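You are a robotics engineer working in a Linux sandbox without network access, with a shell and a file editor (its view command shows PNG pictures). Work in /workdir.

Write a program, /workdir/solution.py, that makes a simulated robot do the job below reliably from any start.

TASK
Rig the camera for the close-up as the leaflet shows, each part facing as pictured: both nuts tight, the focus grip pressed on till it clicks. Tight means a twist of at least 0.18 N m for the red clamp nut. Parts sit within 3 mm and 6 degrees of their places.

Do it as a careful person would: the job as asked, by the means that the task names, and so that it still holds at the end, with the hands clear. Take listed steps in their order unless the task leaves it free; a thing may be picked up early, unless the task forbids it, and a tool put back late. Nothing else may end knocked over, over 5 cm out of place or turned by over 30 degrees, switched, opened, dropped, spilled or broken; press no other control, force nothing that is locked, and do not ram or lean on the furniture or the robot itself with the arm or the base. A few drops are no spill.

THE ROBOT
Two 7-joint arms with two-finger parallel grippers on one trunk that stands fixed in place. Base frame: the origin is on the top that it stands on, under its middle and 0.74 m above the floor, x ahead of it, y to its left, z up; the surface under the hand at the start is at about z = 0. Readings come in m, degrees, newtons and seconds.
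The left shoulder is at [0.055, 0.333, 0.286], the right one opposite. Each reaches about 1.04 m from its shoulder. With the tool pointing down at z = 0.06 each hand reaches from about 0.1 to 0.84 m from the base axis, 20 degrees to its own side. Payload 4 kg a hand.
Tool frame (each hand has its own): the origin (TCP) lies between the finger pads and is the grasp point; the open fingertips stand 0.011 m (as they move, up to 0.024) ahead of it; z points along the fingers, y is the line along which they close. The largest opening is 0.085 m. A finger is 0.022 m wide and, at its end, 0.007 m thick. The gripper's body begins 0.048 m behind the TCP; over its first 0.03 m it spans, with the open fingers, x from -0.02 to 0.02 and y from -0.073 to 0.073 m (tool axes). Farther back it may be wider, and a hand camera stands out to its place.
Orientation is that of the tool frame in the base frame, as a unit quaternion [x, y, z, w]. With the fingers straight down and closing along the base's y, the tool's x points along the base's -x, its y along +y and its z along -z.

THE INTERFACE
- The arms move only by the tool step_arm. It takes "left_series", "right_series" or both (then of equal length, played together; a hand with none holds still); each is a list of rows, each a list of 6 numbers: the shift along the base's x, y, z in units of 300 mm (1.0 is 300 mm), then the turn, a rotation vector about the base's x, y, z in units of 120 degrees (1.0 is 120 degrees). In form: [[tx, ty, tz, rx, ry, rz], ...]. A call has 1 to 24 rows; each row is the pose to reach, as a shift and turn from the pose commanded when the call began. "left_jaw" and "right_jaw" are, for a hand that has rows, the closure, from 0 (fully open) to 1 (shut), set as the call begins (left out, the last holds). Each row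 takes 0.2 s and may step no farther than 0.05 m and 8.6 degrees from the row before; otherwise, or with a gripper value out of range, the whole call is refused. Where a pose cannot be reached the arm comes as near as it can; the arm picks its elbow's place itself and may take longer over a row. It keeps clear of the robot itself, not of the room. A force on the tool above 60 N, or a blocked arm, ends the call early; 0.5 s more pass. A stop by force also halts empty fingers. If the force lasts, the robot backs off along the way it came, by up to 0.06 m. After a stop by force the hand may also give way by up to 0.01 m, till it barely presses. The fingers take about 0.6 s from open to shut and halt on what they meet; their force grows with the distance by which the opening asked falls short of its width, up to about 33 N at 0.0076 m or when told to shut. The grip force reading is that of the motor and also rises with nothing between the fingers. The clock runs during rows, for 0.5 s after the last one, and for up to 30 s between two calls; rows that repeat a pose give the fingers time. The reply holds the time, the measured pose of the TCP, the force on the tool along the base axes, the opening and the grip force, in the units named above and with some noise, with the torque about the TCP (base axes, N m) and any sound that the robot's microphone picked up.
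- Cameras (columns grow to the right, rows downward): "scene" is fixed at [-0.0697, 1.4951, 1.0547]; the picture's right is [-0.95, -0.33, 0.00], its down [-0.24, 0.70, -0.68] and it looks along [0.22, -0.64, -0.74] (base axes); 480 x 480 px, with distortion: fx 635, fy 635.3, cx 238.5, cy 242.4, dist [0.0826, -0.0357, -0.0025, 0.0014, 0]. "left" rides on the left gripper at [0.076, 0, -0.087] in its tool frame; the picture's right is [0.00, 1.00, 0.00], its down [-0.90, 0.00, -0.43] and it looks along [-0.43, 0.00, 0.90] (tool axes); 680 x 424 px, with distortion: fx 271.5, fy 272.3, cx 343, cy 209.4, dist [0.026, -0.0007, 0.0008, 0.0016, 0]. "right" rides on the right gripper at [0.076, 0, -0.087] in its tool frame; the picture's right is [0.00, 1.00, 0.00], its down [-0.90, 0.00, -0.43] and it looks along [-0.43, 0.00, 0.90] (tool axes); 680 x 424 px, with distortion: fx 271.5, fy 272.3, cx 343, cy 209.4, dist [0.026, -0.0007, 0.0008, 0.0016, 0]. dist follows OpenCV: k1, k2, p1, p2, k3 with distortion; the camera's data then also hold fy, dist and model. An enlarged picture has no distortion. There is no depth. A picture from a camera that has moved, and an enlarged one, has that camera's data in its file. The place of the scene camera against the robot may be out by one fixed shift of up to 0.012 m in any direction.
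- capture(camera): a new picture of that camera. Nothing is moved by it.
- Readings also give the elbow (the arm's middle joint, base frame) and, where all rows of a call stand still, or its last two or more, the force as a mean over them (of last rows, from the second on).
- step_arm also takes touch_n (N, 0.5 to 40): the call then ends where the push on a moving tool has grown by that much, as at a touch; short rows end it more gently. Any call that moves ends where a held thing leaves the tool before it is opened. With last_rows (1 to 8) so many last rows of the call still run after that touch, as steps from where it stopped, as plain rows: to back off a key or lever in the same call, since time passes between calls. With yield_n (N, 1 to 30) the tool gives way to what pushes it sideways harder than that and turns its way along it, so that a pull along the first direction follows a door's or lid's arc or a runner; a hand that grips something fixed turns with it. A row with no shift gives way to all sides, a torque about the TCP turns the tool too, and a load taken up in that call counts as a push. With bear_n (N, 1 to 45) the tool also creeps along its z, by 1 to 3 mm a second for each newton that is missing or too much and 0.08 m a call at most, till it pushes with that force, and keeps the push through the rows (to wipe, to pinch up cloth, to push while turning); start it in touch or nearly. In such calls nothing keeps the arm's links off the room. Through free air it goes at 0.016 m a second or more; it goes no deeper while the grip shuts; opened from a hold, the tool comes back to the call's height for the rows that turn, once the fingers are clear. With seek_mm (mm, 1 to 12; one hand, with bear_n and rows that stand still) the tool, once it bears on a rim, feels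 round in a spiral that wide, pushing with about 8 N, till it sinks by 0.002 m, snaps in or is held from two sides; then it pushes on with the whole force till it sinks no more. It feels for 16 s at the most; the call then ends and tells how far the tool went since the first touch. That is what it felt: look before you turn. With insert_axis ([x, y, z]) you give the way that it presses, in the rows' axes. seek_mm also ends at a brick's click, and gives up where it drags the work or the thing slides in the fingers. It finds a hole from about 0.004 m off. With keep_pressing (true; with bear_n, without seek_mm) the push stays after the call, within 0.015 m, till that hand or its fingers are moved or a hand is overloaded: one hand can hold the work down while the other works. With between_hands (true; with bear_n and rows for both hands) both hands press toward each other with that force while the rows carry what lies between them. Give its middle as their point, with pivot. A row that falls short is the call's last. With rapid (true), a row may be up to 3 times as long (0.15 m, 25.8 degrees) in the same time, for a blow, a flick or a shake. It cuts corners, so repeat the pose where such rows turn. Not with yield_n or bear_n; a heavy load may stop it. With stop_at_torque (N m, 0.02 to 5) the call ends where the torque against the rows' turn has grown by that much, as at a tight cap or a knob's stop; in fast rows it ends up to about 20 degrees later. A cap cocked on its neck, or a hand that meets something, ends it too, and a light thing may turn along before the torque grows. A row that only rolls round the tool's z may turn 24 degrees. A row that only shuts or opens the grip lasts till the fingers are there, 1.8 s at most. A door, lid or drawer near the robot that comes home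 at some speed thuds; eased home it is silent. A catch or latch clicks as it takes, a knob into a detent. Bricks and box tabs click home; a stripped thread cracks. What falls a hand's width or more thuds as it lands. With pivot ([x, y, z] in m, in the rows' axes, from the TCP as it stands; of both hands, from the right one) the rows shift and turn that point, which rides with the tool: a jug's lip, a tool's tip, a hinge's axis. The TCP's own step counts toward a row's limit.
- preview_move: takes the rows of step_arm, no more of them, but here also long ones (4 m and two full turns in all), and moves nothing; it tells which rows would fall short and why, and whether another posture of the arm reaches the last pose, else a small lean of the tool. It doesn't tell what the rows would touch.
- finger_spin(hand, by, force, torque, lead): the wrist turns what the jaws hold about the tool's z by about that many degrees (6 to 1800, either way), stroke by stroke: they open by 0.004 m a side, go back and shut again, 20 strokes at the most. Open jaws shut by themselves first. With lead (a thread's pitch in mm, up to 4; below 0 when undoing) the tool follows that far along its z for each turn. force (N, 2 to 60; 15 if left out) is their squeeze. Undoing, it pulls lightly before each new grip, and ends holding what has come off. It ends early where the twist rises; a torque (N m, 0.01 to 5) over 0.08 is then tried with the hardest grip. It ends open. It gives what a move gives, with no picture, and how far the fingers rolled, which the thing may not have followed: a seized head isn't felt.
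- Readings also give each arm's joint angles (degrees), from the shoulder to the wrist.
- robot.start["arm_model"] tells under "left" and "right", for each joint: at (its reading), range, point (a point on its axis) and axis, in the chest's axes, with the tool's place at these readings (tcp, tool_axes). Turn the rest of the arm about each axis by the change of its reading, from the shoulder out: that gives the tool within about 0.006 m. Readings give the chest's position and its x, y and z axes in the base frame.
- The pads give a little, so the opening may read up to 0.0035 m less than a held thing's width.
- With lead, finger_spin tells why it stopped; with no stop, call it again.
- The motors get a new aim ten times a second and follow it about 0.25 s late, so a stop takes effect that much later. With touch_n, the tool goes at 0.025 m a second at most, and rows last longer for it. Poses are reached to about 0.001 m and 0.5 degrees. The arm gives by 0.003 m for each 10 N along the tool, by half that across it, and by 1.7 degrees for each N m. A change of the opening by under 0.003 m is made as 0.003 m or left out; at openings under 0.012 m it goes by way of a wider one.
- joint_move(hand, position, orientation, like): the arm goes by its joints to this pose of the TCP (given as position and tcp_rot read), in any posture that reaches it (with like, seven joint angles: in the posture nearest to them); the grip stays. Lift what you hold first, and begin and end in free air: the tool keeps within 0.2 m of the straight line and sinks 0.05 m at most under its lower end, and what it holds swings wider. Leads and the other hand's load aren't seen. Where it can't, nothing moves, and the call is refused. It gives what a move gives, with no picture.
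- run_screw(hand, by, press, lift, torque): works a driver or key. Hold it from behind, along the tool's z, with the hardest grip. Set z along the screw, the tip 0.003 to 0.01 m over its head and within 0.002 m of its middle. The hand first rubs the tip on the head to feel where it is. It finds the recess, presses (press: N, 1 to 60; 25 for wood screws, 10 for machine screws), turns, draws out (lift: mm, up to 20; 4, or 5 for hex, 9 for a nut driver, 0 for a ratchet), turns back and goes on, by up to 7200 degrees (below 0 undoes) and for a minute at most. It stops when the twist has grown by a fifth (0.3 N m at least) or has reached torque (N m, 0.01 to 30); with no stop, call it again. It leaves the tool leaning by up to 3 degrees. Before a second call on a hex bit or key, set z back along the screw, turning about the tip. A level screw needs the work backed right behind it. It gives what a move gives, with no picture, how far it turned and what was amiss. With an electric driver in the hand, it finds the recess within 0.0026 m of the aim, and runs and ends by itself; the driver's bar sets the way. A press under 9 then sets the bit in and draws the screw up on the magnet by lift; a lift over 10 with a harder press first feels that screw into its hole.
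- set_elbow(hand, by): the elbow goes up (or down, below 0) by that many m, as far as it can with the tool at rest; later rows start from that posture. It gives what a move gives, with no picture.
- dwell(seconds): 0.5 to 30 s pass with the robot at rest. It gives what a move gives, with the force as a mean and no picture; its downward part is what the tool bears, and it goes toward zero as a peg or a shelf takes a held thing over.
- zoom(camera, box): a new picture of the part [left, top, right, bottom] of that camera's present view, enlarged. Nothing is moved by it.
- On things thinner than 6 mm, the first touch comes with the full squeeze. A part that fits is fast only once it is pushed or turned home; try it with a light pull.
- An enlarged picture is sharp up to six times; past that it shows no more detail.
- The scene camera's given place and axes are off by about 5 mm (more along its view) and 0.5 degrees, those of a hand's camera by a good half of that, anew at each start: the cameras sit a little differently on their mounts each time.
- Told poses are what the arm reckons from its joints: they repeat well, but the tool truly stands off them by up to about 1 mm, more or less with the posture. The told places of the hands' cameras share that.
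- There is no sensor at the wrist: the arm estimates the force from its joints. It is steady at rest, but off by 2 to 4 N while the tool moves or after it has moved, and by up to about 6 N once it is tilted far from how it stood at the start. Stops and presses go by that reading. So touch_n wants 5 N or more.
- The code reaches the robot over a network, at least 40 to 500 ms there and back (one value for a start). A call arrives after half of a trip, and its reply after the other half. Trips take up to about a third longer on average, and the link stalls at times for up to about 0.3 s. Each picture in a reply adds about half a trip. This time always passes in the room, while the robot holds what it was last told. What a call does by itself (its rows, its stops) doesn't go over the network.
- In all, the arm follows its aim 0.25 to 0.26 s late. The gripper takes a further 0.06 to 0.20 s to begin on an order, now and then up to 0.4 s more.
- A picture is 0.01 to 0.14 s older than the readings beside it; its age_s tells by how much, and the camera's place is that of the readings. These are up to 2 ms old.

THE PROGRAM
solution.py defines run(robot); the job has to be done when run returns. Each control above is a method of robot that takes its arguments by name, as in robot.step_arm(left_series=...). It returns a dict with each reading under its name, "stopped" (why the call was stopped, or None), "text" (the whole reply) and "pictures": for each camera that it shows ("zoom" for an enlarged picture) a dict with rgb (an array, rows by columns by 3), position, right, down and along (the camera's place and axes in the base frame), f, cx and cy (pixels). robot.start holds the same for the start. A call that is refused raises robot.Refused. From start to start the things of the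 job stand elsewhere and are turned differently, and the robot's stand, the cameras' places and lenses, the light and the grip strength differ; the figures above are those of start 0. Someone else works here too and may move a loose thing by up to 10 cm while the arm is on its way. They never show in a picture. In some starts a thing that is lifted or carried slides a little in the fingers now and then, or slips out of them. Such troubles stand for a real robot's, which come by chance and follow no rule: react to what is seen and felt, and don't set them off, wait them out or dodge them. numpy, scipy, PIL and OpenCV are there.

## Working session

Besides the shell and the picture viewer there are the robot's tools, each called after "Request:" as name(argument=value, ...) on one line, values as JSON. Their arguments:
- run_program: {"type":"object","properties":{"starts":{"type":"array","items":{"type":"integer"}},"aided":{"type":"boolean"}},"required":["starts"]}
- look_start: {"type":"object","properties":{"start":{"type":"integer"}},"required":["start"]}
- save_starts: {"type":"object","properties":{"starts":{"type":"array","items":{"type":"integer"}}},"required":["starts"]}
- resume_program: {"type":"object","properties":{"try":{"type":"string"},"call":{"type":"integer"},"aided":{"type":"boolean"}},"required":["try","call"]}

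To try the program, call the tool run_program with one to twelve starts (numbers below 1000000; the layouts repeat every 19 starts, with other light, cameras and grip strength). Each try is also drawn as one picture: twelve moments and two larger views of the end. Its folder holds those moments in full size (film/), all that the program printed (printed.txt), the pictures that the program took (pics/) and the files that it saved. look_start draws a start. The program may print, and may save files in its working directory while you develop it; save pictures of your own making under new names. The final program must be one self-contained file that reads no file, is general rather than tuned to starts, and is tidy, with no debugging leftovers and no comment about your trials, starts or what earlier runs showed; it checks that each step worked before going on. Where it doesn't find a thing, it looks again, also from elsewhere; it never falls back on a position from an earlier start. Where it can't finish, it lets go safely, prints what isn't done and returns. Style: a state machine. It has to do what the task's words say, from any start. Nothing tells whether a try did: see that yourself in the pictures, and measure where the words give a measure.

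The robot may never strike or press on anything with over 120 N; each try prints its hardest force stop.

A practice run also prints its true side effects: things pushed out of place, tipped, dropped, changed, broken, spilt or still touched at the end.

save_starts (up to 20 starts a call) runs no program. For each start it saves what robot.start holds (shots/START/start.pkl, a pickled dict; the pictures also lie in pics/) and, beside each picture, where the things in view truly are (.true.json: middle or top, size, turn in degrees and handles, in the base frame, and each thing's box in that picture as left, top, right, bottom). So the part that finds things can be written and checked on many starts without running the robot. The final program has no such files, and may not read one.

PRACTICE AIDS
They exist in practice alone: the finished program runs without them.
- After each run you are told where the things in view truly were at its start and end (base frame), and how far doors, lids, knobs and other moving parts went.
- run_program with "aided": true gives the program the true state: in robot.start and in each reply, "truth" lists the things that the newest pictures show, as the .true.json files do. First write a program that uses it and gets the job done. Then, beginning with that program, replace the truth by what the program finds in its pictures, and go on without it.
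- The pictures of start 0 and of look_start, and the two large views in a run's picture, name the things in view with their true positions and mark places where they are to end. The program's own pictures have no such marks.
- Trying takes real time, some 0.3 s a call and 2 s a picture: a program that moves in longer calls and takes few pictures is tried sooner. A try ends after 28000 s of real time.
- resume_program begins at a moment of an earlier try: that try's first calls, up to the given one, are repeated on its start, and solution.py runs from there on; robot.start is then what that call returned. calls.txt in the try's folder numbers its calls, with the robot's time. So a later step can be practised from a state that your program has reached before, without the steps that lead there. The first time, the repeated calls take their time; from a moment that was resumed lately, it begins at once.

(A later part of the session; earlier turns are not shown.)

```bash
cd /workdir; cat w/src/40* w/src/50*
```

```text
# ---------------------------------------------------------------- what stands on the table

@dataclass(eq=False)
class Thing:
    """A recognised thing; `local` is its pose in its host's frame, or in the base frame if it has no host."""
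    kind: str
    local: np.ndarray
    host: 'Thing' = None

    @property
    def shape(self):
        return SHAPES[self.kind]

    @property
    def frame(self):
        return self.host.frame @ self.local if self.host else self.local

    @property
    def centre(self):
        return apply(self.frame, self.shape.middle)

    def put(self, frame, host=None):
        self.host, self.local = host, inverse(host.frame) @ frame if host else frame


def nearest_gap(points, solids, limit):
    """The least distance of the points from the (shape, pose) pairs, up to a limit."""
    low, high = points.min(0), points.max(0)
    for shape, frame in solids:
        corners = apply(frame, shape.corners)
        if (corners.min(0) - limit < high).all() and (corners.max(0) + limit > low).all():
            local = (points - frame[:3, 3]) @ frame[:3, :3]
            local = local[((local > shape.low - max(limit, 0)) & (local < shape.high + max(limit, 0))).all(1)]
            if len(local):
                limit = min(limit, shape.distance(local).min())
    return limit


def table_slack(kind):
    """The lens may lie in its cradle, and a rod in its rack or beside it."""
    return ON_TABLE + slack(0, 0, {'lens': 3, 'rod': 1}.get(kind, 0), 0, 0, 0)


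def likeliest(matches):
    """Of the (verdict, pose) pairs that score about best, the one with the most evidence; earlier ones win ties."""
    top = max((verdict.score for verdict, _ in matches), default=0.0)
    best = Verdict(evidence=-math.inf), None
    for verdict, frame in matches:
        if verdict.score >= 0.8 * top and verdict.evidence > best[0].evidence + 0.02 * abs(verdict.evidence):
            best = verdict, frame
    return best


class Bench:
    """The recognised things, the fixed obstacles and a map of where the table is bare."""

    def __init__(self, shoulders):
        self.things = []
        self.robot = [(SHAPES['trunk'], np.eye(4))] + [(SHAPES['column'], pose(*at[:2])) for at in shoulders]
        self.stands = []
        self.cells, self.bare = np.zeros((0, 3)), np.zeros(0, bool)
        self.clutter = None
        self.rejected = []
        self.fallen = set()

    def all_of(self, kind):
        return [thing for thing in self.things if thing.kind == kind]

    @property
    def sled(self):
        return self.all_of('sled')[0]

    def family(self, thing):
        """The thing and all that is mounted on it."""
        return [thing] + [member for child in self.things if child.host is thing for member in self.family(child)]

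    def top_of(self, thing, *without):
        return max(apply(member.frame, member.shape.corners)[:, 2].max()
                   for member in self.family(thing) if member not in without)

    def pieces(self, thing):
        return [(member.shape, inverse(thing.frame) @ member.frame) for member in self.family(thing)]

    def solids(self, *without):
        return [(thing.shape, thing.frame) for thing in self.things if thing not in without] + self.robot + self.stands

    def missing(self, kind):
        return max(sum(step[0] == kind for step in LEAFLET), 1) - len(self.all_of(kind))

    def is_possible(self, kind, frame, others):
        """Whether a thing at this pose would lie outside all others, and is no look-alike seen through before."""
        shape = SHAPES[kind]
        core = apply(frame, (shape.probe[::4] + shape.middle) / 2)
        inside = sum(other.distance(apply(inverse(at), core)) < 0 for other, at in others)
        doubts = sum(name == kind and apart(frame, at)[0] < 0.015 for name, at in self.rejected)
        return np.mean(inside > 0) <= 0.12 and doubts < 2

    def restings(self, kind):
        """How a kind may be lying: as it was laid ready, or on any of its faces once one has fallen."""
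        traits, poses = KINDS[kind], []
        if kind in self.fallen:
            poses = [lying(kind, spin) for spin in traits.falls]
            poses += [lying(kind, STANDING)] if kind == 'rod' else []
        return [pose(z=traits.rest * MM)] + poses

    def matches(self, kind, frame, views, reach, others):
        """Fits a kind near a pose, also turned end for end and, if it may have fallen, askew."""
        shape, starts = SHAPES[kind], [frame]
        if KINDS[kind].holds and (KINDS[kind].period == 360 or tilt_of(frame) > 30):
            starts.append(swivelled(frame, apply(frame, shape.middle), UP, 180))
        frames = [fit(alone(shape), start, views, reach, table_slack(kind), others) for start in starts]
        found = [(judge(shape, at, views, others), at) for at in frames]
        if kind in self.fallen:
            level, at = likeliest(found)
            at = fit(alone(shape), at, views, reach, ASKEW, others)
            askew = judge(shape, at, views, others)
            found += [(askew, at)] if askew.edges > level.edges + 0.08 else []
        return found

    def locate(self, kind, sweep, known=None):
        """The verdict on the likeliest pose of a kind in a sweep, and that pose; `known` is the thing to find again."""
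        others, restings = self.solids(known), self.restings(kind)
        found = self.matches(kind, known.frame, sweep.views, 8 * MM, others) if known else []
        for resting in restings:
            period = KINDS[kind].period if tilt_of(resting) < 30 or tilt_of(resting) > 175 else 360
            guesses = [at for _, at in sweep.search(SHAPES[kind], resting, period or 1, 14)
                       if self.is_possible(kind, at, others)]
            for guess in guesses[:2 if known or len(restings) > 1 else 4]:
                found += [match for match in self.matches(kind, guess, sweep.views, 5 * MM, others)
                          if self.is_possible(kind, match[1], others)]
        return likeliest(found)

    def recognise(self, kind, sweep, strictness=1.0):
        """Adds as many things of a kind as are missing and can be made out in the sweep."""
        while self.missing(kind) > 0:
            verdict, frame = self.locate(kind, sweep)
            if verdict.score < KINDS[kind].proof * strictness:
                return
            self.things.append(Thing(kind, frame))

    def refresh(self, views, place):
        """Forgets the loose things near a place that are no longer there, and looks there for all that is missing."""
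        for thing in [thing for thing in self.things if not thing.host and thing is not self.sled]:
            if np.linalg.norm(thing.centre[:2] - place[:2]) < 0.13:
                others = self.solids(thing)
                frame = fit(alone(thing.shape), thing.frame, views, 4 * MM, table_slack(thing.kind), others)
                verdict = judge(thing.shape, frame, views, others)
                if verdict.extent > 1 and verdict.score < 0.6 * KINDS[thing.kind].proof:
                    self.things.remove(thing)
        sweep = Sweep(views, place - 0.17, place + 0.17, 0.16)
        for kind in KINDS:
            self.recognise(kind, sweep)

    def recognise_all(self, views, strictness=1.0):
        """Looks for everything that is missing in the kit's part of the table, large things first."""
        y = self.sled.frame[1, 3]
        sweep = Sweep(views, (-0.04, y - 0.46), (0.7, y + 0.42), 0.16)
        for kind in KINDS:
            if self.missing(kind) > 0 and kind in CARDS and self.all_of('card rack'):
                middle = self.all_of('card rack')[0].frame[:2, 3]
                self.recognise(kind, Sweep(views, middle - 0.08, middle + 0.08), strictness)
            if self.missing(kind) > 0:
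                self.recognise(kind, sweep, strictness)
            if kind == 'rod rack' and not self.stands:
                self.place_leaflets(views)
        return sweep

    def place_leaflets(self, views):
        """The leaflet leans behind the racks; the place to its right belongs to another job's leaflet."""
        guesses = [pose(*(rack.frame[:2, 3] + offset)) for kind, offset in
                   (('card rack', (0.035, 0.26)), ('rod rack', (0.045, 0))) for rack in self.all_of(kind)]
        guesses.append(pose(*(self.sled.frame[:2, 3] + (0.15, 0))))
        slack = ON_TABLE * [1, 1, 1, 1, 1, 0.05]
        frames = [fit(alone(SHAPES['leaflet']), guess, views, 0.012, slack, self.solids()) for guess in guesses]
        frame = max(frames, key=lambda at: judge(SHAPES['leaflet'], at, views, self.solids()).edges)
        self.stands = [(SHAPES['leaflet stand'], frame @ pose(y=y)) for y in (0, -0.68)]

    def map_table(self, sweep):
        """Marks where the table is bare, and where something low stands that is no part of the kit."""
        shares = []
        for layer in (0, 3):
            plain_sum, total = 0, 0
            for image, weight, view in sweep.flattened(layer):
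                colours = cv2.blur(image / view.grey, (3, 3))
                value, spread = colours.max(2), np.ptp(colours, axis=2)
                plain_sum += weight * ((spread < 0.11 * value) & (value > 0.55) & (value < 1.42))
                total += weight
            shares.append((plain_sum / (total + 1e-6), total))
        step = (slice(sweep.pad, -sweep.pad, 3),) * 2
        self.cells = np.dstack([sweep.grid[step], np.full(sweep.grid[step].shape[:2], 0.01)]).reshape(-1, 3)
        self.bare = ((shares[0][0] > 0.5) & (shares[0][1] > 0.3))[step].ravel()
        foreign = ((shares[1][0] < 0.12) & (shares[1][1] > 0.6))[step].ravel()
        for shape, frame in self.solids():
            foreign &= shape.distance(apply(inverse(frame), self.cells)) > 0.016
        self.clutter = cKDTree(np.vstack([self.cells[foreign], -UP]))

    def free_spots(self):
        """Places on bare table near the sled, each with the radius that is free round it."""
        taken = ~self.bare
        for shape, frame in self.solids():
            taken |= shape.distance(apply(inverse(frame), self.cells)) < 0.004
        room = cKDTree(self.cells[taken]).query(self.cells)[0]
        offset = self.cells - self.sled.centre
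        room[(np.abs(offset[:, 1]) > 0.37) | (self.cells[:, 0] > 0.5) | (self.cells[:, 0] < 0.05)] = 0
        spots = []
        while room.max() > 0.025 and len(spots) < 14:
            best = room.argmax()
            spots.append((self.cells[best, :2], room[best]))
            room[np.linalg.norm(self.cells - self.cells[best], axis=1) < 0.06] = 0
        return spots


# ---------------------------------------------------------------- the arms

UPPER_ARM, FOREARM, WRIST = 0.4208, 0.3143, 0.3095
FULL_OPENING = 0.0853
STRAIGHT_DOWN = np.diag([-1.0, 1.0, -1.0, 1.0])
TOUCHED = 'it touched something'


class Setback(Exception):
    """A step did not work out; the state machine decides what to try next."""


def fingertip(width):
    """How far the fingertips stand ahead of the TCP at an opening."""
    return math.sqrt(0.0571 ** 2 - (width / 2 - 0.005) ** 2) - 0.032


@lru_cache(maxsize=None)
def gripper_shape(millimetres, slack=0.0):
    """Fingers, links and palm at an opening; slack (mm) pads them for hiding parts of a picture."""
    inner, tip = millimetres / 2, fingertip(millimetres * MM) / MM
    solids = [box(both(20 + slack), both(40), (-100, -47), DARK)]
    for side in (-1, 1):
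        def slab(half, corners):
            return (*(np.array([(x, side * y, z) for y, z in corners]) for x in both(half + slack)), DARK)
        near, far, end = inner - slack / 2, inner + 7.3 + slack, tip + 2 * slack
        solids += [slab(11, [(near, end), (far, end), (far, tip - 38), (near, tip - 38)]),
                   slab(9, [(inner + 7, tip - 9), (far + 2, tip - 9), (far + 3, tip - 38), (inner + 7, tip - 38)]),
                   slab(19.5, [(inner + 1, end - 38), (inner + 13, end - 34), (inner + 32 + slack, end - 46),
                               (72 + slack, -90), (8, -100)])]
    return Shape(solids)


WRIST_SKIN = Shape([drum(2, (0, 0), 40, (-310, -90), DARK), box((-53, -30), both(20), (-128, -78), DARK),
                    box((38, 96), both(20), (-112, -68), DARK), box((35, 92), both(47), (-180, -130), DARK)]).skin(0.02)


@lru_cache(maxsize=None)
def hand_skin(millimetres, spacing):
    """Surface points of the whole hand: the pads first, then the rest."""
    points = gripper_shape(millimetres).skin(spacing)
    pads = points[:, 2] > fingertip(millimetres * MM) - 0.034
    rest = points[~pads]
    rest = rest[np.unique(np.round(rest / 0.009), axis=0, return_index=True)[1]]
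    return points[pads], np.vstack([rest, WRIST_SKIN])


def tool_pose(position, yaw, lean=(0.0, 0.0)):
    """The tool pointing down at a yaw, then leaning about its own x and y (degrees)."""
    return pose(*position, yaw) @ STRAIGHT_DOWN @ turn([lean[0], lean[1], 0], 1)


def yaw_and_lean(tool):
    """The inverse of tool_pose for the orientation."""
    up = -tool[2, :3]
    axis = np.cross(up, UP)
    lean = unit(axis) * math.degrees(math.atan2(np.linalg.norm(axis), up[2]))
    return yaw_of(tool @ turn(-lean, 1) @ STRAIGHT_DOWN), lean[:2]


class Arm:
    """One arm with its gripper and hand camera."""

    def __init__(self, link, side):
        self.link, self.side, self.sign = link, side, 1 if side == 'left' else -1
        self.shoulder = np.array(link.reply['chest position']) if 'chest position' in link.reply else UP * 0.2856
        base = link.robot.start['arm_model'][side]['point']
        self.shoulder = self.shoulder + [base[0][0], base[0][1], base[1][2]]
        self.lens = link.robot.start['pictures'][side]
        self.told_mount = inverse(self.tool) @ frame_of(self.lens)
        self.correction = np.eye(4)
        self.calibrated = False
        self.aim, self.samples = self.tool, 1

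    def reading(self, name):
        return self.link.reply[f'{self.side}_{name}']

    @property
    def tool(self):
        frame = shift(self.reading('position'))
        frame[:3, :3] = Rotation.from_quat(self.reading('tcp_rot')).as_matrix()
        return frame

    @property
    def width(self):
        return self.reading('grip_width')

    @property
    def mount(self):
        return self.told_mount @ self.correction

    def posture(self, tool):
        """Joint angles and elbow with the elbow up, or None where the pose is out of reach."""
        wrist = tool[:3, 3] - WRIST * tool[:3, 2] - self.shoulder
        cosine = (wrist @ wrist - UPPER_ARM ** 2 - FOREARM ** 2) / (2 * UPPER_ARM * FOREARM)
        if not -0.8 < cosine < 0.975:
            return None
        bend, bearing = math.acos(cosine), math.atan2(wrist[1], wrist[0])
        lift = (math.atan2(math.hypot(*wrist[:2]), wrist[2])
                - math.atan2(FOREARM * math.sin(bend), UPPER_ARM + FOREARM * cosine))
        out, aside = (np.array([math.cos(a), math.sin(a), 0]) for a in (bearing, bearing + math.pi / 2))
        forearm = out * math.sin(lift + bend) + UP * math.cos(lift + bend)
        under = out * math.cos(lift + bend) - UP * math.sin(lift + bend)
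        hand = np.array([under, aside, forearm]) @ tool[:3, :3]
        joints = np.degrees([-self.sign * bearing, lift, 0, bend, self.sign * math.atan2(hand[1, 2], hand[0, 2]),
                             math.acos(np.clip(hand[2, 2], -1, 1)), self.sign * math.atan2(-hand[2, 1], hand[2, 0])])
        if not 12 < joints[5] < 113 or abs(joints[0]) > 150 or abs(joints[4]) > 100:
            return None
        return joints, self.shoulder + UPPER_ARM * (out * math.sin(lift) + UP * math.cos(lift))

    def links(self, tool):
        """Points along the upper arm, forearm and hand, or None where the pose is out of reach."""
        posture = self.posture(tool)
        if posture is None:
            return None
        joints = [self.shoulder, posture[1], tool[:3, 3] - WRIST * tool[:3, 2], tool[:3, 3]]
        return np.vstack([np.linspace(a, b, 6) for a, b in zip(joints, joints[1:])])

    def polar(self, tool):
        """Radius and bearing from the shoulder, height, yaw and the two leans."""
        offset, (yaw, lean) = tool[:2, 3] - self.shoulder[:2], yaw_and_lean(tool)
        return np.r_[np.hypot(*offset), math.degrees(math.atan2(offset[1], offset[0])), tool[2, 3], yaw, lean]

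    def at_polar(self, radius, bearing, height, yaw, *lean):
        place = apply(pose(*self.shoulder[:2], 0, bearing), (radius, 0, height))
        return tool_pose(place, yaw, lean or (0, 0))

    def swing(self, start, goal, bulge=0.0, pace=1.0):
        """Poses on an arc round the shoulder; the hand rolls the way that keeps its last joint within range."""
        first, last = self.polar(start), self.polar(goal)
        postures = [self.posture(at) for at in (start, goal)]
        rolls = [posture[0][6] if posture else self.sign * wrap(at[1] + 180 - at[3])
                 for posture, at in zip(postures, (first, last))]
        rolls[0] += 360 * round((self.reading('joint angles')[6] - rolls[0]) / 360)
        yaw = first[3] + last[1] - first[1] - self.sign * (rolls[1] - rolls[0])
        last[3] = yaw + wrap(last[3] - yaw)
        step = last - first
        length = np.linalg.norm([abs(step[0]) + 3.2 * abs(bulge), step[2],
                                 math.radians(step[1]) * (max(first[0], last[0]) + max(bulge, 0))])
        count = int(max(length / 0.044, np.linalg.norm(step[3:]) / 7.5) / pace) + 1
        return [self.at_polar(*(first + step * t + [bulge * math.sin(math.pi * t), 0, 0, 0, 0, 0]))
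                for t in np.arange(1, count + 1) / count]

    def play(self, poses, width=None, **options):
        """Runs through the poses, one a row; gives why it stopped early, or None."""
        if width is not None:
            options[f'{self.side}_jaw'] = float(np.clip(1 - width / FULL_OPENING, 0, 1))
        for first in range(0, len(poses), 20):
            way = [self.aim] + poses[first:first + 20]
            steps = [difference(self.aim, goal) for goal in way[1:]]
            rows = [np.r_[step[:3] / 0.3, np.degrees(step[3:]) / 120].tolist() for step in steps]
            reply = self.link.call('step_arm', **{f'{self.side}_series': rows}, **options)
            distance, angle = apart(self.tool, way[-1])
            if "row's line" in (reply['stopped'] or ''):
                passed = [self.aim] + [at for ends in zip(way, way[1:]) for at in between(*ends, 0.5 * MM)]
                self.aim = min(passed, key=lambda at: np.linalg.norm(at[:3, 3] - self.reading('position')))
                return TOUCHED
            if reply['stopped'] or 'out of reach' in reply['text']:
                self.forget_aim()
                if reply['stopped'] or distance > 6 * MM or angle > 4:
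                    return reply['stopped'] or 'its pose is out of reach'
            elif np.linalg.norm(self.reading('wrist_force')) > 12:
                self.aim = way[-1]
            elif distance > 4 * MM or angle > 2:
                self.forget_aim()
            else:
                self.samples += 1
                self.aim = nudged(way[-1], difference(way[-1], self.tool) * max(1 / self.samples, 0.15))
        return None

    def forget_aim(self):
        """Rows count from the commanded pose; after a stop the measured pose is all that is known of it."""
        self.aim, self.samples = self.tool, 1

    def set_width(self, width):
        return self.play([self.aim], width)

    def raise_elbow(self):
        posture = self.posture(self.tool)
        sag = posture[1][2] - self.reading('elbow')[2] if posture else 0.0
        if sag > 0.07:
            self.link.call('set_elbow', hand=self.side, by=float(sag))

    def is_twisted(self):
        """Whether the shoulder has drifted far out of the posture that plans are made for."""
        posture, joints = self.posture(self.tool), self.reading('joint angles')
        return abs(joints[2]) > 80 or bool(posture) and abs(joints[0] - posture[0][0]) > 70

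    def untwist(self):
        posture = self.posture(self.tool)
        if posture:
            self.link.call('joint_move', hand=self.side, position=list(self.reading('position')),
                           orientation=list(self.reading('tcp_rot')), like=posture[0].tolist())
            self.forget_aim()

    def look(self, points=None, margin=0.0):
        """A picture enlarged on the given points, or of the whole view."""
        size = np.array(self.lens['rgb'].shape[1::-1])
        low, high = np.zeros(2), size
        if points is not None:
            wide = View(self.lens['rgb'], self.tool @ self.mount, self.lens['f'], self.lens['cx'], self.lens['cy'])
            pixels = np.clip(wide.project(points), 0, size)
            pad = margin * wide.f / np.linalg.norm(points.mean(0) - wide.eye) + 4
            low, high = np.maximum(pixels.min(0) - pad, 0), np.minimum(pixels.max(0) + pad, size)
            half = size / 2 * np.clip(((high - low) / size).max(), 0.2, 1)
            middle = np.clip((low + high) / 2, half, size - half)
            low, high = middle - half, middle + half
        picture = self.link.call('zoom', camera=self.side, box=[int(round(v)) for v in (*low, *high)])['pictures']['zoom']
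        tool = frame_of(picture) @ inverse(self.told_mount)
        return View(picture['rgb'], tool @ self.mount, picture['f'], picture['cx'], picture['cy'],
                    [(gripper_shape(round(self.width / MM), 1.5), tool)], tool)


def between(start, goal, pace):
    """Evenly spaced poses on the straight way to the goal."""
    step = difference(start, goal)
    count = max(1, math.ceil(max(np.linalg.norm(step[:3]) / pace, math.degrees(np.linalg.norm(step[3:])) / 7)))
    return [nudged(start, step * (i + 1) / count) for i in range(count)]


def frame_of(picture):
    frame = shift(picture['position'])
    frame[:3, :3] = Rotation.from_matrix(np.c_[picture['right'], picture['down'], picture['along']]).as_matrix()
    return frame


class Link:
    """The robot and its latest reply."""

    def __init__(self, robot):
        self.robot, self.reply = robot, robot.start

    def call(self, name, **arguments):
        try:
            reply = getattr(self.robot, name)(**arguments)
        except self.robot.Refused as refusal:
            raise Setback(f'{name} was refused: {refusal}') from None
        self.reply = {**self.reply, **reply}
        return reply
```

```bash
cd /workdir; cat w/src/60*
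```

```text
# ---------------------------------------------------------------- planning

PITCHES = (0, 12, -12, 24, -24, 36, -36, 48, -48, 60)
CARRY_HEIGHT, BACK_OFF = 0.085, 0.08
STAGING = 3.0
PICK_MARGINS, RELEASE_MARGINS = (9 * MM, 6 * MM, 4 * MM), (4 * MM, 2.5 * MM)


@dataclass(frozen=True, eq=False)
class Grasp:
    """The tool's pose in a part's frame, and the part's width between the pads."""
    tool: np.ndarray
    width: float
    cost: float
    for_fitting: bool


@dataclass
class Access:
    """How the open hand gets to a grasp or away from it: its opening and the direction that leads away."""
    opening: float
    way: np.ndarray
    straight: float
    cost: float


@dataclass
class Move:
    """One pick and place; the seat is in the host's frame, or on the table if there is no host."""
    arm: Arm
    part: Thing
    grasp: Grasp
    entry: Access
    host: Thing
    seat: np.ndarray
    exit: Access
    cost: float

    @property
    def goal(self):
        return self.host.frame @ self.seat if self.host else self.seat


@lru_cache(maxsize=None)
def upright_grasps(kind):
    """Grasps of a part that stands upright; a leaning hand keeps its fingertips at the hold's height."""
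    traits, grasps = KINDS[kind], []
    for hold, yaw, pitch in product(traits.holds, range(0, 360, 180 if traits.period else 30), PITCHES):
        tip = fingertip(hold.width * MM)
        tool = tool_pose((0, 0, 0), hold.across + yaw, (0, pitch))
        lowest = apply(tool, [(x, 0, tip) for x in both(0.011)])[:, 2].min()
        contact = apply(tool, (-pitch / 48 * 6 * MM, 0, tip - 7 * MM))
        tool[:3, 3] = np.array([*hold.spot, hold.height]) * MM - (*contact[:2], lowest)
        grasps.append(Grasp(tool, hold.width * MM, hold.cost, abs(pitch) <= traits.pitch))
    return grasps


@lru_cache(maxsize=None)
def rolling_grasps(kind):
    """Grasps from all round a part, with fingertips that stay off the table on whichever face it lies."""
    traits, shape, grasps = KINDS[kind], SHAPES[kind], []
    for hold, yaw, pitch in product(traits.rolls, range(0, 360, 180 if traits.period else 30), range(-165, 181, 15)):
        tip, hand = fingertip(hold.width * MM), gripper_shape(round(hold.width) + 3)
        tool = tool_pose(np.array([*hold.spot, hold.height]) * MM, hold.across + yaw, (0, pitch)) @ pose(z=7 * MM - tip)
        while hand.distance(apply(inverse(tool), coarse_skin(shape))).min() < 0:
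            tool = tool @ pose(z=-2 * MM)
        corners, way = apply(tool, [(x, 0, tip) for x in both(0.011)]), tool[:3, 2]
        tool[:3, 3] += (way < -0.1) * np.maximum(shape.low + 1.6 * MM - corners.min(0), 0)
        tool[:3, 3] -= (way > 0.1) * np.maximum(corners.max(0) - shape.high + 1.6 * MM, 0)
        grasps.append(Grasp(tool, hold.width * MM, 0.5, kind in CARDS and abs(pitch) <= 45))
    return grasps


@lru_cache(maxsize=None)
def coarse_skin(shape):
    return shape.skin(0.012)


def lean_cost(tool):
    """What it costs to lean the hand so; infinite where it cannot lean that far."""
    lean = 180 - tilt_of(tool)
    return (lean / 26) ** 2 if lean < 62 and abs(tool[2, 1]) < 0.45 else math.inf


class Planner:
    """Finds grasps, viewpoints and ways that the arms can take without touching anything."""

    def __init__(self, bench, arms):
        self.bench, self.arms = bench, arms
        self.rests = {arm: arm.tool for arm in arms}
        self.failed = []

    def grasps(self, kind):
        return upright_grasps(kind) + (rolling_grasps(kind) if kind in self.bench.fallen else [])

    def reaches(self, arm, tool):
        """Whether the arm can take the pose, clear of the resting arm and of what is tall."""
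        links = arm.links(tool)
        if links is None:
            return False
        other = next(other for other in self.arms if other is not arm)
        resting = other.links(self.rests[other])
        if resting is not None and np.linalg.norm(links[:, None] - resting, axis=2).min() < 0.16:
            return False
        return nearest_gap(links[6:-5], self.bench.robot[:1] + self.bench.stands, 0.07) >= 0.07

    def gap(self, tool, width, solids, limit, spacing=3.5 * MM):
        """The hand's room among the solids, up to a limit; the robot's own body counts as wider."""
        pads, rest = (apply(tool, points) for points in hand_skin(round(width / MM), spacing))
        if pads[:, 2].min() < 0.8 * MM or rest[:, 2].min() < 6 * MM:
            return -1.0
        return min(nearest_gap(pads, solids, limit), nearest_gap(rest, solids, limit + 3 * MM) - 2 * MM,
                   nearest_gap(rest, self.bench.robot, limit + 11 * MM) - 10 * MM)

    def access(self, arm, shape, frame, grasp, solids, margins, straight):
        """The best way to take a part at this pose, or to leave it there; it moves straight up for a stretch."""
        tool, need = frame @ grasp.tool, margins[-1] * 0.4
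        load = (shape, inverse(grasp.tool))

        def clear(poses, width, obstacles):
            return all(self.reaches(arm, at) and self.gap(at, width, obstacles, need) >= need for at in poses)

        top = raised(tool, straight)
        if lean_cost(tool) == math.inf or not clear((tool, raised(tool, straight / 2), top), grasp.width, solids):
            return None
        ways = [way for way in (-tool[:3, 2], UP)[:2 if lean_cost(tool) > 0.02 else 1]
                if all(self.is_free(arm, raised(top, distance, way), grasp.width, solids, need, load)
                       for distance in (0.02, 0.045, BACK_OFF))]
        roll = max(abs(arm.posture(tool)[0][6]) - 150, 0) / 20
        for rank, margin in enumerate(margins):
            opening = min(max(grasp.width + 2 * margin, 0.0125), FULL_OPENING)
            for way in ways:
                poses = [raised(tool, distance, way) for distance in (0, 0.01, 0.025, 0.05, BACK_OFF)]
                if clear(poses, opening, solids + [(shape, frame)]):
                    room = self.gap(tool, opening, solids, 2 * need)
                    pads = apply(tool, hand_skin(round(opening / MM), 0.01)[0])
                    cluttered = self.bench.clutter.query(pads)[0].min() < 7 * MM
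                    cost = lean_cost(tool) / 2 + 0.25 * rank + 0.8 * (2 - room / need) + 2 * cluttered + roll
                    return Access(opening, way, straight, cost)
        return None

    def entry(self, arm, part, frame, grasp):
        if any(tried is grasp and by is arm and apart(at, frame)[0] < 0.01 for by, tried, at in self.failed):
            return None
        straight = KINDS[part.kind].guide * MM + 5 * MM if part.host else 0.022 if part.kind in CARDS else 0.012
        return self.access(arm, part.shape, frame, grasp, self.bench.solids(part), PICK_MARGINS, straight)

    def fittings(self, part, host, seat, keep=None):
        """The ways to put a part on its seat, cheapest first, each as a move without an entry."""
        traits, solids, moves = KINDS[part.kind], self.bench.solids(part), []
        for arm in self.arms:
            for grasp in self.grasps(part.kind):
                if not grasp.for_fitting or keep and (arm, grasp) != keep:
                    continue
                for yaw in range(0, 360, traits.period or 30):
                    goal = raised(host.frame @ seat @ pose(yaw=yaw), traits.drop * MM)
                    access = self.access(arm, part.shape, goal, grasp, solids, RELEASE_MARGINS, (traits.guide + 15) * MM)
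                    if access:
                        flipped = part.kind in CARDS and apart(part.frame, goal)[1] > 120
                        cost = grasp.cost + access.cost + 1.5 * flipped + 0.8 * (arm.side == 'right')
                        cost += abs(arm.posture(goal @ grasp.tool)[0][6]) / 90 * (part.kind == 'nut')
                        moves.append(Move(arm, part, grasp, None, host, seat @ pose(yaw=yaw), access, cost))
        return sorted(moves, key=lambda move: move.cost)

    def cheapest(self, fittings, frame, limit=math.inf):
        """The cheapest of the fittings that can start with the part at this pose."""
        best, entries = None, {}
        for move in fittings:
            if move.cost >= limit:
                break
            if (move.arm, move.grasp) not in entries:
                entries[move.arm, move.grasp] = self.entry(move.arm, move.part, frame, move.grasp)
            entry = entries[move.arm, move.grasp]
            if entry and move.cost + entry.cost < limit:
                limit = move.cost + entry.cost
                best = replace(move, entry=entry, cost=limit)
        return best

    def staging(self, part, spin, cost_from, limit=math.inf):
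        """A move that lays the part on bare table, turned by `spin`; cost_from(pose, limit) prices going on from there."""
        shape, resting, solids = part.shape, lying(part.kind, spin), self.bench.solids(part)
        picks = []
        for arm, grasp in product(self.arms, self.grasps(part.kind)):
            entry = lean_cost(resting @ grasp.tool) < math.inf and self.entry(arm, part, part.frame, grasp)
            if entry:
                picks.append((STAGING + grasp.cost / 2 + entry.cost + 0.4 * (arm.side == 'right'), arm, grasp, entry))
        picks = sorted(picks, key=lambda pick: pick[0] + lean_cost(resting @ pick[2].tool) / 2)[:6]
        floor = min((pick[0] + lean_cost(resting @ pick[2].tool) / 2 for pick in picks), default=math.inf)
        size = np.linalg.norm(apply(resting, shape.corners)[:, :2], axis=1).max()
        best = None
        for (spot, room), yaw in product(self.bench.free_spots(), range(0, 360, 45)):
            if room > size + 0.01 and floor < limit:
                seat = pose(*spot, 0, yaw) @ resting
                later = cost_from(seat, limit - floor)
                for cost, arm, grasp, entry in picks:
                    access = cost + later < limit and self.access(arm, shape, seat, grasp, solids, PICK_MARGINS, 0.012)
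                    if access and cost + later + access.cost < limit:
                        best = Move(arm, part, grasp, entry, None, seat, access, cost + later + access.cost)
                        limit = best.cost - 0.3
        return best

    def plan(self, part, host, seat):
        """The next move that brings the part toward its seat, or None."""
        def cost_from(frame, limit):
            move = self.cheapest(fittings, frame, limit)
            return move.cost if move else math.inf

        def cost_of_rolling(frame, _):
            rolls = [grasp for grasp in rolling_grasps(part.kind) if lean_cost(grasp.tool) < math.inf]
            entries = (self.entry(arm, part, frame, grasp) for arm, grasp in product(self.arms, rolls))
            return min((entry.cost for entry in entries if entry), default=math.inf)

        kind, fittings = part.kind, self.fittings(part, host, seat)
        direct = self.cheapest(fittings, part.frame)
        fallen = kind in self.bench.fallen and tilt_of(part.frame) > 30
        if not fittings or kind in CARDS and (direct or not fallen) or direct and direct.cost < fittings[0].cost + STAGING:
            return direct
        move = self.staging(part, ON_FRONT if kind in CARDS else STANDING, cost_from, direct.cost if direct else math.inf)
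        if move or direct or not fallen:
            return move or direct
        moves = (self.staging(part, spin, cost_of_rolling) for spin in KINDS[kind].falls if spin in SIDES)
        return min((move for move in moves if move), key=lambda move: move.cost, default=None)

    def clearing(self, part, host, seat):
        """A move that takes a loose neighbour out of the way to the part or to its seat, or None."""
        places = np.array([part.centre, (host.frame @ seat)[:3, 3]])

        def nearness(point):
            return np.linalg.norm(places - point, axis=1).min()

        def cost_from(frame, _):
            return 0.0 if nearness(frame[:3, 3]) > 0.17 else math.inf

        loose = [thing for thing in self.bench.things
                 if thing is not part and not thing.host and KINDS[thing.kind].holds and thing.kind not in CARDS]
        for other in sorted(loose, key=lambda thing: nearness(thing.centre))[:4]:
            self.bench.things.remove(other)
            helps = self.plan(part, host, seat)
            self.bench.things.append(other)
            move = helps and self.staging(other, STANDING, cost_from)
            if move:
                return move
        return None

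    def is_free(self, arm, tool, width, solids, room, load=None):
        """Whether the hand, with its (shape, pose in the tool's frame) load, has this much room."""
        if not self.reaches(arm, tool) or self.gap(tool, width, solids, room, 0.01) < room:
            return False
        return not load or nearest_gap(apply(tool @ load[1], coarse_skin(load[0])), solids, room) >= room

    def route(self, arm, goal, width, solids, load=None):
        """Poses that lead up, round the shoulder and down to the goal, or None."""
        def free(poses, room):
            return all(self.is_free(arm, at, width, solids, room, load) for at in poses)

        def tops(end, height, shifts):
            """The poses that can be reached in a straight line from an end, higher and farther in or out."""
            hanging = end[2, 3] - apply(end @ load[1], load[0].corners)[:, 2].min() if load else 0.025
            radius, bearing, z, yaw, *lean = arm.polar(end)
            options = (arm.at_polar(radius + out, bearing, max(z, height + hanging), yaw, *(lean if abs(out) < 0.1 else ()))
                       for out in shifts)
            return [top for top in options if free(between(end, top, 0.025), MM)]

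        start = arm.aim
        if apart(start, goal)[0] < 0.06 and apart(start, goal)[1] < 30 and free(between(start, goal, 0.01), 2 * MM):
            return between(start, goal, 0.03)
        for shifts in ((0,), (0, -0.06, 0.06, -0.15, 0.15)):
            for height in CARRY_HEIGHT + np.array([0, 0.03, 0.06, 0.09, 0.13, 0.17, 0.22]):
                for ends in product(tops(start, height, shifts), tops(goal, height, shifts)):
                    for bulge in (0, 0.07, -0.07, 0.14, -0.14):
                        fine = arm.swing(*ends, bulge, 0.5)
                        if all(arm.posture(at) for at in fine) and free(fine[1:-2], 0.012) and free(fine[:1] + fine[-2:], 3 * MM):
                            poses = between(start, ends[0], 0.04) + arm.swing(*ends, bulge) + between(ends[1], goal, 0.04)
                            return [at for at, last in zip(poses, [start] + poses) if not np.allclose(at, last)] or [goal]
        return None

    def vantage(self, arm, target, distance, yaw, solids, load=None):
        """A free pose from which the camera sees the target, as near as can be to the wish."""
        wishes = [(farther / 0.04 + abs(aside) / 25 + math.hypot(*tilt) / 14, farther, aside, tilt)
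                  for farther in (0, 0.04, 0.09) for aside in range(-40, 41, 20)
                  for tilt in ((0, 0), (0, 15), (0, -15), (18, 0), (-18, 0), (0, 30), (0, -30), (33, 0), (-33, 0))]
        for _, farther, aside, tilt in sorted(wishes, key=lambda wish: wish[0]):
            tool = tool_pose(target, yaw + aside, tilt) @ pose(z=-distance - farther)
            if self.is_free(arm, tool, FULL_OPENING, solids, 0.014, load):
                return tool
        return None
```

```bash
cd /workdir; cat w/src/70*; cat w/dbg.py
```

```text
# ---------------------------------------------------------------- moving and measuring

SURVEY_HEIGHT = 0.36
FIRST_STOPS = ((0.3, 60, 0), (0.55, 35, 12), (0.3, 10, 0), (0.55, -2, 12), (0.3, -35, 0))
MORE_STOPS = ((0.56, -35, 15), (0.68, -55, 25), (0.45, -68, 0), (0.53, 70, 12), (0.3, 100, 0))
TOUCH = 7.0


ASSEMBLY_SLACK = slack(1.5, 1.5, 0.5, 0.15, 0.15, 0.6)
HOST_SLACK = slack(0.3, 0.3, 0.1, 0.2, 0.2, 0.4)
SEATED_SLACK = slack(0.8, 0.8, 3, 1.5, 1.5, 1.5)
PERCHED_SLACK = slack(4, 4, 10, 6, 6, 6)
GRIPPED_SLACK = slack(2, 0.5, 0.4, 0.3, 0.7, 0.5)
CARRIED_SLACK = slack(2, 0.3, 2, 0.3, 3, 0.4)


class Pilot:
    """Moves one arm at a time while the other rests, and measures things with its camera."""

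    def __init__(self, robot):
        self.link = Link(robot)
        self.arms = [Arm(self.link, side) for side in ('left', 'right')]
        self.bench = Bench([arm.shoulder for arm in self.arms])
        self.planner = Planner(self.bench, self.arms)
        self.part, self.held = None, None

    def load(self):
        """The held part's shape and its pose in the tool's frame, or None."""
        return None if self.held is None else (self.part.shape, self.held)

    def obstacles(self, *without):
        return self.bench.solids(*without, *([] if self.held is None else [self.part]))

    def follow(self, poses, width=None, **options):
        stopped = self.arm.play(poses, width, **options)
        if stopped:
            raise Setback(f'the {self.arm.side} arm stopped: {stopped}')

    def line(self, goal, pace=0.03, width=None, **options):
        """A straight move; pace is the length of a row."""
        self.follow(between(self.arm.aim, goal, pace), width, **options)

    def travel(self, goal, opening=FULL_OPENING):
        """Goes to the goal by a free way, with the part that the hand holds or else at this opening."""
        opening = opening if self.held is None else None
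        poses = self.planner.route(self.arm, goal, opening or self.arm.width, self.obstacles(), self.load())
        if not poses:
            raise Setback('there is no free way')
        self.follow(poses, opening)
        self.arm.raise_elbow()

    def rest_pose(self, arm):
        """Folded and high: the left arm turned aside, the right one no farther than the kit needs."""
        if arm.side == 'left':
            return arm.at_polar(0.3, 100, SURVEY_HEIGHT, 280)
        aside = self.bench.sled.frame[1, 3] - 0.62 - arm.shoulder[1]
        bearing = math.degrees(math.asin(np.clip(aside / 0.27, -0.87, 0.77)))
        return arm.at_polar(0.27, bearing, SURVEY_HEIGHT, bearing + 180)

    def park(self):
        self.travel(self.planner.rests[self.arm])

    def use(self, arm):
        if arm is not self.arm:
            self.park()
            self.arm = arm

    def fold(self):
        """Raises both hands and draws the right one in, before anything is known of the table."""
        for self.arm in self.arms[::-1]:
            place = self.arm.polar(self.arm.tool)
            place[2] = SURVEY_HEIGHT
            self.line(self.arm.at_polar(*place), 0.04, FULL_OPENING)
            if self.arm.side == 'right':
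                self.line(self.arm.at_polar(0.27, *place[1:]), 0.04)
            self.planner.rests[self.arm] = self.arm.tool

    def make_room(self):
        """Turns the right arm out of the kit's part of the table."""
        left, right = self.arms
        self.arm = right
        self.follow(right.swing(right.tool, self.rest_pose(right)))
        self.arm = left
        self.planner.rests = {arm: self.rest_pose(arm) for arm in self.arms}

    def look(self, points=None, margin=0.012):
        view = self.arm.look(points, margin)
        view.blockers += self.bench.robot
        return view

    def look_at(self, thing, margin=0.012):
        return self.look(apply(thing.frame, thing.shape.corners), margin)

    def look_at_load(self, *more):
        points = apply(self.arm.tool @ self.held, self.part.shape.corners)
        return self.look(np.vstack([np.clip(points, *(self.arm.tool[:3, 3] + side for side in both(0.09))), *more]))

    def hide_load(self, view):
        """The view with the held part counted among what blocks it."""
        if self.held is not None:
            view.blockers.append((self.part.shape, self.arm.tool @ self.held))
        return view

    def look_across(self, thing, tool, margin):
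        """A picture of the thing with the hand turned a quarter from this pose, as a list of one or none."""
        roll = (self.arm.posture(tool) or [np.zeros(7)])[0][6] * self.arm.sign
        side = self.planner.vantage(self.arm, thing.centre, 0.11, yaw_and_lean(tool)[0] + math.copysign(90, roll),
                                    self.obstacles())
        if side is None:
            return []
        self.travel(side)
        return [self.look_at(thing, margin)]

    def tour(self, stops, turned=0):
        """Whole pictures from high stops (radius, bearing, lean) of the left arm that lie over the kit."""
        self.use(self.arms[0])
        views = []
        for radius, bearing, lean in stops:
            tool = self.arm.at_polar(radius, bearing, SURVEY_HEIGHT + 0.01, bearing + 180 + turned, 0, lean)
            over_kit = all(-0.4 < tool[1, 3] - sled.frame[1, 3] < 0.5 for sled in self.bench.all_of('sled'))
            if over_kit and self.planner.reaches(self.arm, tool):
                self.travel(tool)
                views.append(self.look())
        return views

    def circle(self, target, distance, turns, points=None):
        """Pictures of a place with the hand turned by each of the angles from its middle roll."""
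        bearing, views = self.arm.polar(shift(target))[1], []
        for angle in turns:
            tool = self.planner.vantage(self.arm, target, distance, bearing + 180 + angle, self.obstacles(), self.load())
            if tool is not None:
                self.travel(tool)
                views.append(self.hide_load(self.look(points)))
        return views

    def calibrate_on(self, thing, earlier=()):
        """Finds how the camera sits on the hand, from pictures all round a thing."""
        height = self.bench.top_of(thing) - thing.centre[2]
        points = thing.centre + np.clip(apply(thing.frame, thing.shape.corners) - thing.centre, -0.08, 0.08)
        views = self.circle(thing.centre, height + 0.06, (-135, -45, 45, 135), points)
        views += self.circle(thing.centre, height + 0.17, (90, -90), points)
        if len(views) >= 3:
            frame, self.arm.correction = calibrate(
                self.bench.pieces(thing), thing.frame, views + list(earlier), self.arm.correction, 8 * MM,
                self.obstacles(*self.bench.family(thing)))
            thing.put(frame, thing.host)
            self.arm.calibrated = thing is self.bench.sled

    def refit(self, thing, views, reach, freedom, *without):
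        """Fits a thing with all that is mounted on it; gives its pose and the share of its edges that were found."""
        members = [member for member in self.bench.family(thing) if member not in without]
        pieces = [(member.shape, inverse(thing.frame) @ member.frame) for member in members]
        others = self.obstacles(*members)
        frame = fit(pieces, thing.frame, views, reach, freedom, others)
        found = edges_of(pieces, frame, views, MM, others)
        return frame, np.concatenate([edges.matched for edges in found]).mean() if found else 0.0

    def measure_sled(self, views, reach, *without):
        """Follows the sled where it has shifted a little; tells whether it was made out."""
        sled = self.bench.sled
        frame, share = self.refit(sled, views, reach, ASSEMBLY_SLACK, *without)
        note('sled', share, difference(sled.frame, frame) * 1e3)
        if share > 0.4:
            sled.put(frame)
        return share > 0.4

    def find_sled(self):
        """Looks for the sled round the place where it last stood."""
        sled = self.bench.sled
        before, middle = sled.frame, sled.frame[:2, 3]
        views = self.circle(sled.centre, self.bench.top_of(sled) + 0.15, (-80, 0, 80))
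        guesses = Sweep(views, middle - 0.14, middle + 0.14, 0.17).search(sled.shape, np.eye(4), 360, 3)
        matches = []
        for guess in [before] + [frame for _, frame in guesses]:
            sled.put(guess)
            matches.append(self.refit(sled, views, 8 * MM, ON_TABLE))
        frame, share = max(matches, key=lambda match: match[1])
        note('find sled', share, difference(before, frame) * 1e3)
        sled.put(frame if share > 0.35 else before)
        if share <= 0.35:
            raise Setback('the sled is not in sight')

    def measure_load(self, view, start, reach, freedom):
        """Fits the held part from a pose in the tool's frame; gives such a pose and the verdict on it."""
        tool, shape, others = self.arm.tool, self.part.shape, self.obstacles()
        frame = fit(alone(shape), tool @ start, [view], reach, freedom, others, tool[:3, :3])
        return inverse(tool) @ frame, judge(shape, frame, [view], others)

    def track_load(self, view):
        """Notices where the held part has slid in the fingers."""
        before = judge(self.part.shape, self.arm.tool @ self.held, [view], self.obstacles())
        slides = [np.eye(4), pose(z=5 * MM), pose(x=4 * MM), pose(x=-4 * MM), turn((0, 1, 0), 8), turn((0, 1, 0), -8)]
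        fits = [self.measure_load(view, slide @ self.held, 4 * MM, CARRIED_SLACK) for slide in slides]
        held, verdict = max(fits, key=lambda pair: pair[1].score)
        note('load', before, verdict, (held[:3, 3] - self.held[:3, 3]) * 1e3, np.degrees(difference(self.held, held)[3:]))
        if verdict.edges > before.edges + 0.12 and verdict.score > before.score:
            self.held = held


# ---- development harness (not part of the final program)
import os, pickle, time, re, traceback, resource, builtins
np.set_printoptions(precision=1, suppress=True, linewidth=200)
JOB = None
START = int(re.findall(r'start(\d+)', os.getcwd())[-1])
COUNT = dict(calls=0, looks=0)
def brief(t): return ' | '.join(l for l in t.split('\n') if not re.match(r'(left_|right_|chest|time_s)', l) and 'joints allow' not in l)
def note(*a):
    def f(v):
        if isinstance(v, Verdict): return f'[e{v.edges:.2f} c{v.colours:.2f} x{v.extent:.1f} s{v.score:.2f}]'
        if isinstance(v, (float, np.floating)): return f'{v:.3f}' if abs(v) > .1 else f'{v:.4f}'
        if isinstance(v, tuple): return '(' + ' '.join(f(x) for x in v) + ')'
        if isinstance(v, str): return brief(v)
        return re.sub(r'\s+', ' ', str(v))
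    with open('notes.txt', 'a') as o: builtins.print(f"  c{COUNT['calls']} v{COUNT['looks']}", *map(f, a), file=o)
def print(*a, **k):
    note('!!', *a); builtins.print(f"c{COUNT['calls']} s{JOB.step}", *[str(x)[:110] for x in a], flush=True)
_call = Link.call
def call(self, name, **k):
    r = _call(self, name, **k); COUNT['calls'] += 1
    with open('log.txt', 'a') as f:
        sd = JOB.arm.side
        f.write(f"{COUNT['calls']} t={self.reply['time_s']} {STATE[0]} {name} { {a: (len(b) if 'series' in a else round(b, 2) if isinstance(b, float) else b) for a, b in k.items()} } p={self.reply[sd+'_position']} F={self.reply[sd+'_wrist_force']} w={self.reply[sd+'_grip_width']} q={self.reply[sd+'_joint angles']} {brief(r['text']) if name != 'zoom' else ''}\n")
    if 'heard' in r['text']: note('HEARD', STATE[0], r['text'])
    return r
Link.call = call
_look = Pilot.look
def look(self, *a, **k):
    v = _look(self, *a, **k); COUNT['looks'] += 1
    os.makedirs('my', exist_ok=True); n = f"my/{COUNT['looks']:03d}"
    cv2.imwrite(n + '.png', v.rgb[..., ::-1])
    th = self.bench.things
    pickle.dump((v.frame, v.f, v.centre, [self.arm.tool], dict(width=self.arm.width, side=self.arm.side, corr=self.arm.correction, held=self.held,
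        part=th.index(self.part) if self.part in th else None, things=[(t.kind, t.frame, th.index(t.host) if t.host in th else None) for t in th],
        stands=[f for _, f in self.bench.stands], state=STATE[0], step=self.step, truth=self.link.reply.get('truth'))), open(n + '.pkl', 'wb'))
    return v
Pilot.look = look
STATE = ['']
def traced(name):
    f = getattr(Job, name)
    def g(self):
        STATE[0] = name
        if name == 'inspect':
            m = self.move
            note(f"== t={self.link.reply['time_s']:.0f} step {self.step} {m.part.kind} {m.arm.side} p{m.grasp.pitch} w{m.grasp.width*1e3:.0f} open {m.entry.opening*1e3:.0f}/{m.exit.opening*1e3:.0f} cost {m.cost:.1f} {'' if m.host else 'STAGE'}")
        return f(self)
    g.__name__ = name
    setattr(Job, name, g)
for n in ('survey', 'choose', 'search', 'inspect', 'grasp', 'carry', 'align', 'insert', 'tighten', 'press', 'release', 'verify', 'recover', 'review', 'finish'):
    if hasattr(Job, n): traced(n)
_cal = Pilot.calibrate_on
def cal(self, thing, *a):
    _cal(self, thing, *a); note('calibrated', self.arm.side, thing.kind, difference(np.eye(4), self.arm.correction) * 1e3, thing.frame[:3, 3] * 1e3, yaw_of(thing.frame))
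Pilot.calibrate_on = cal
def run(robot):
    global JOB
    JOB = Job(robot)
    for s in range(len(LEAFLET)):
        if START in STEPS and s not in STEPS[START]: JOB.fitted[s] = None
    t = time.process_time()
    try: JOB.run()
    except Exception: note(traceback.format_exc()); builtins.print(traceback.format_exc()[-500:])
    builtins.print('END', JOB.link.reply['time_s'], COUNT, 'cpu', round(time.process_time() - t), 'MB', resource.getrusage(resource.RUSAGE_SELF).ru_maxrss // 1024)
STEPS = {}
```

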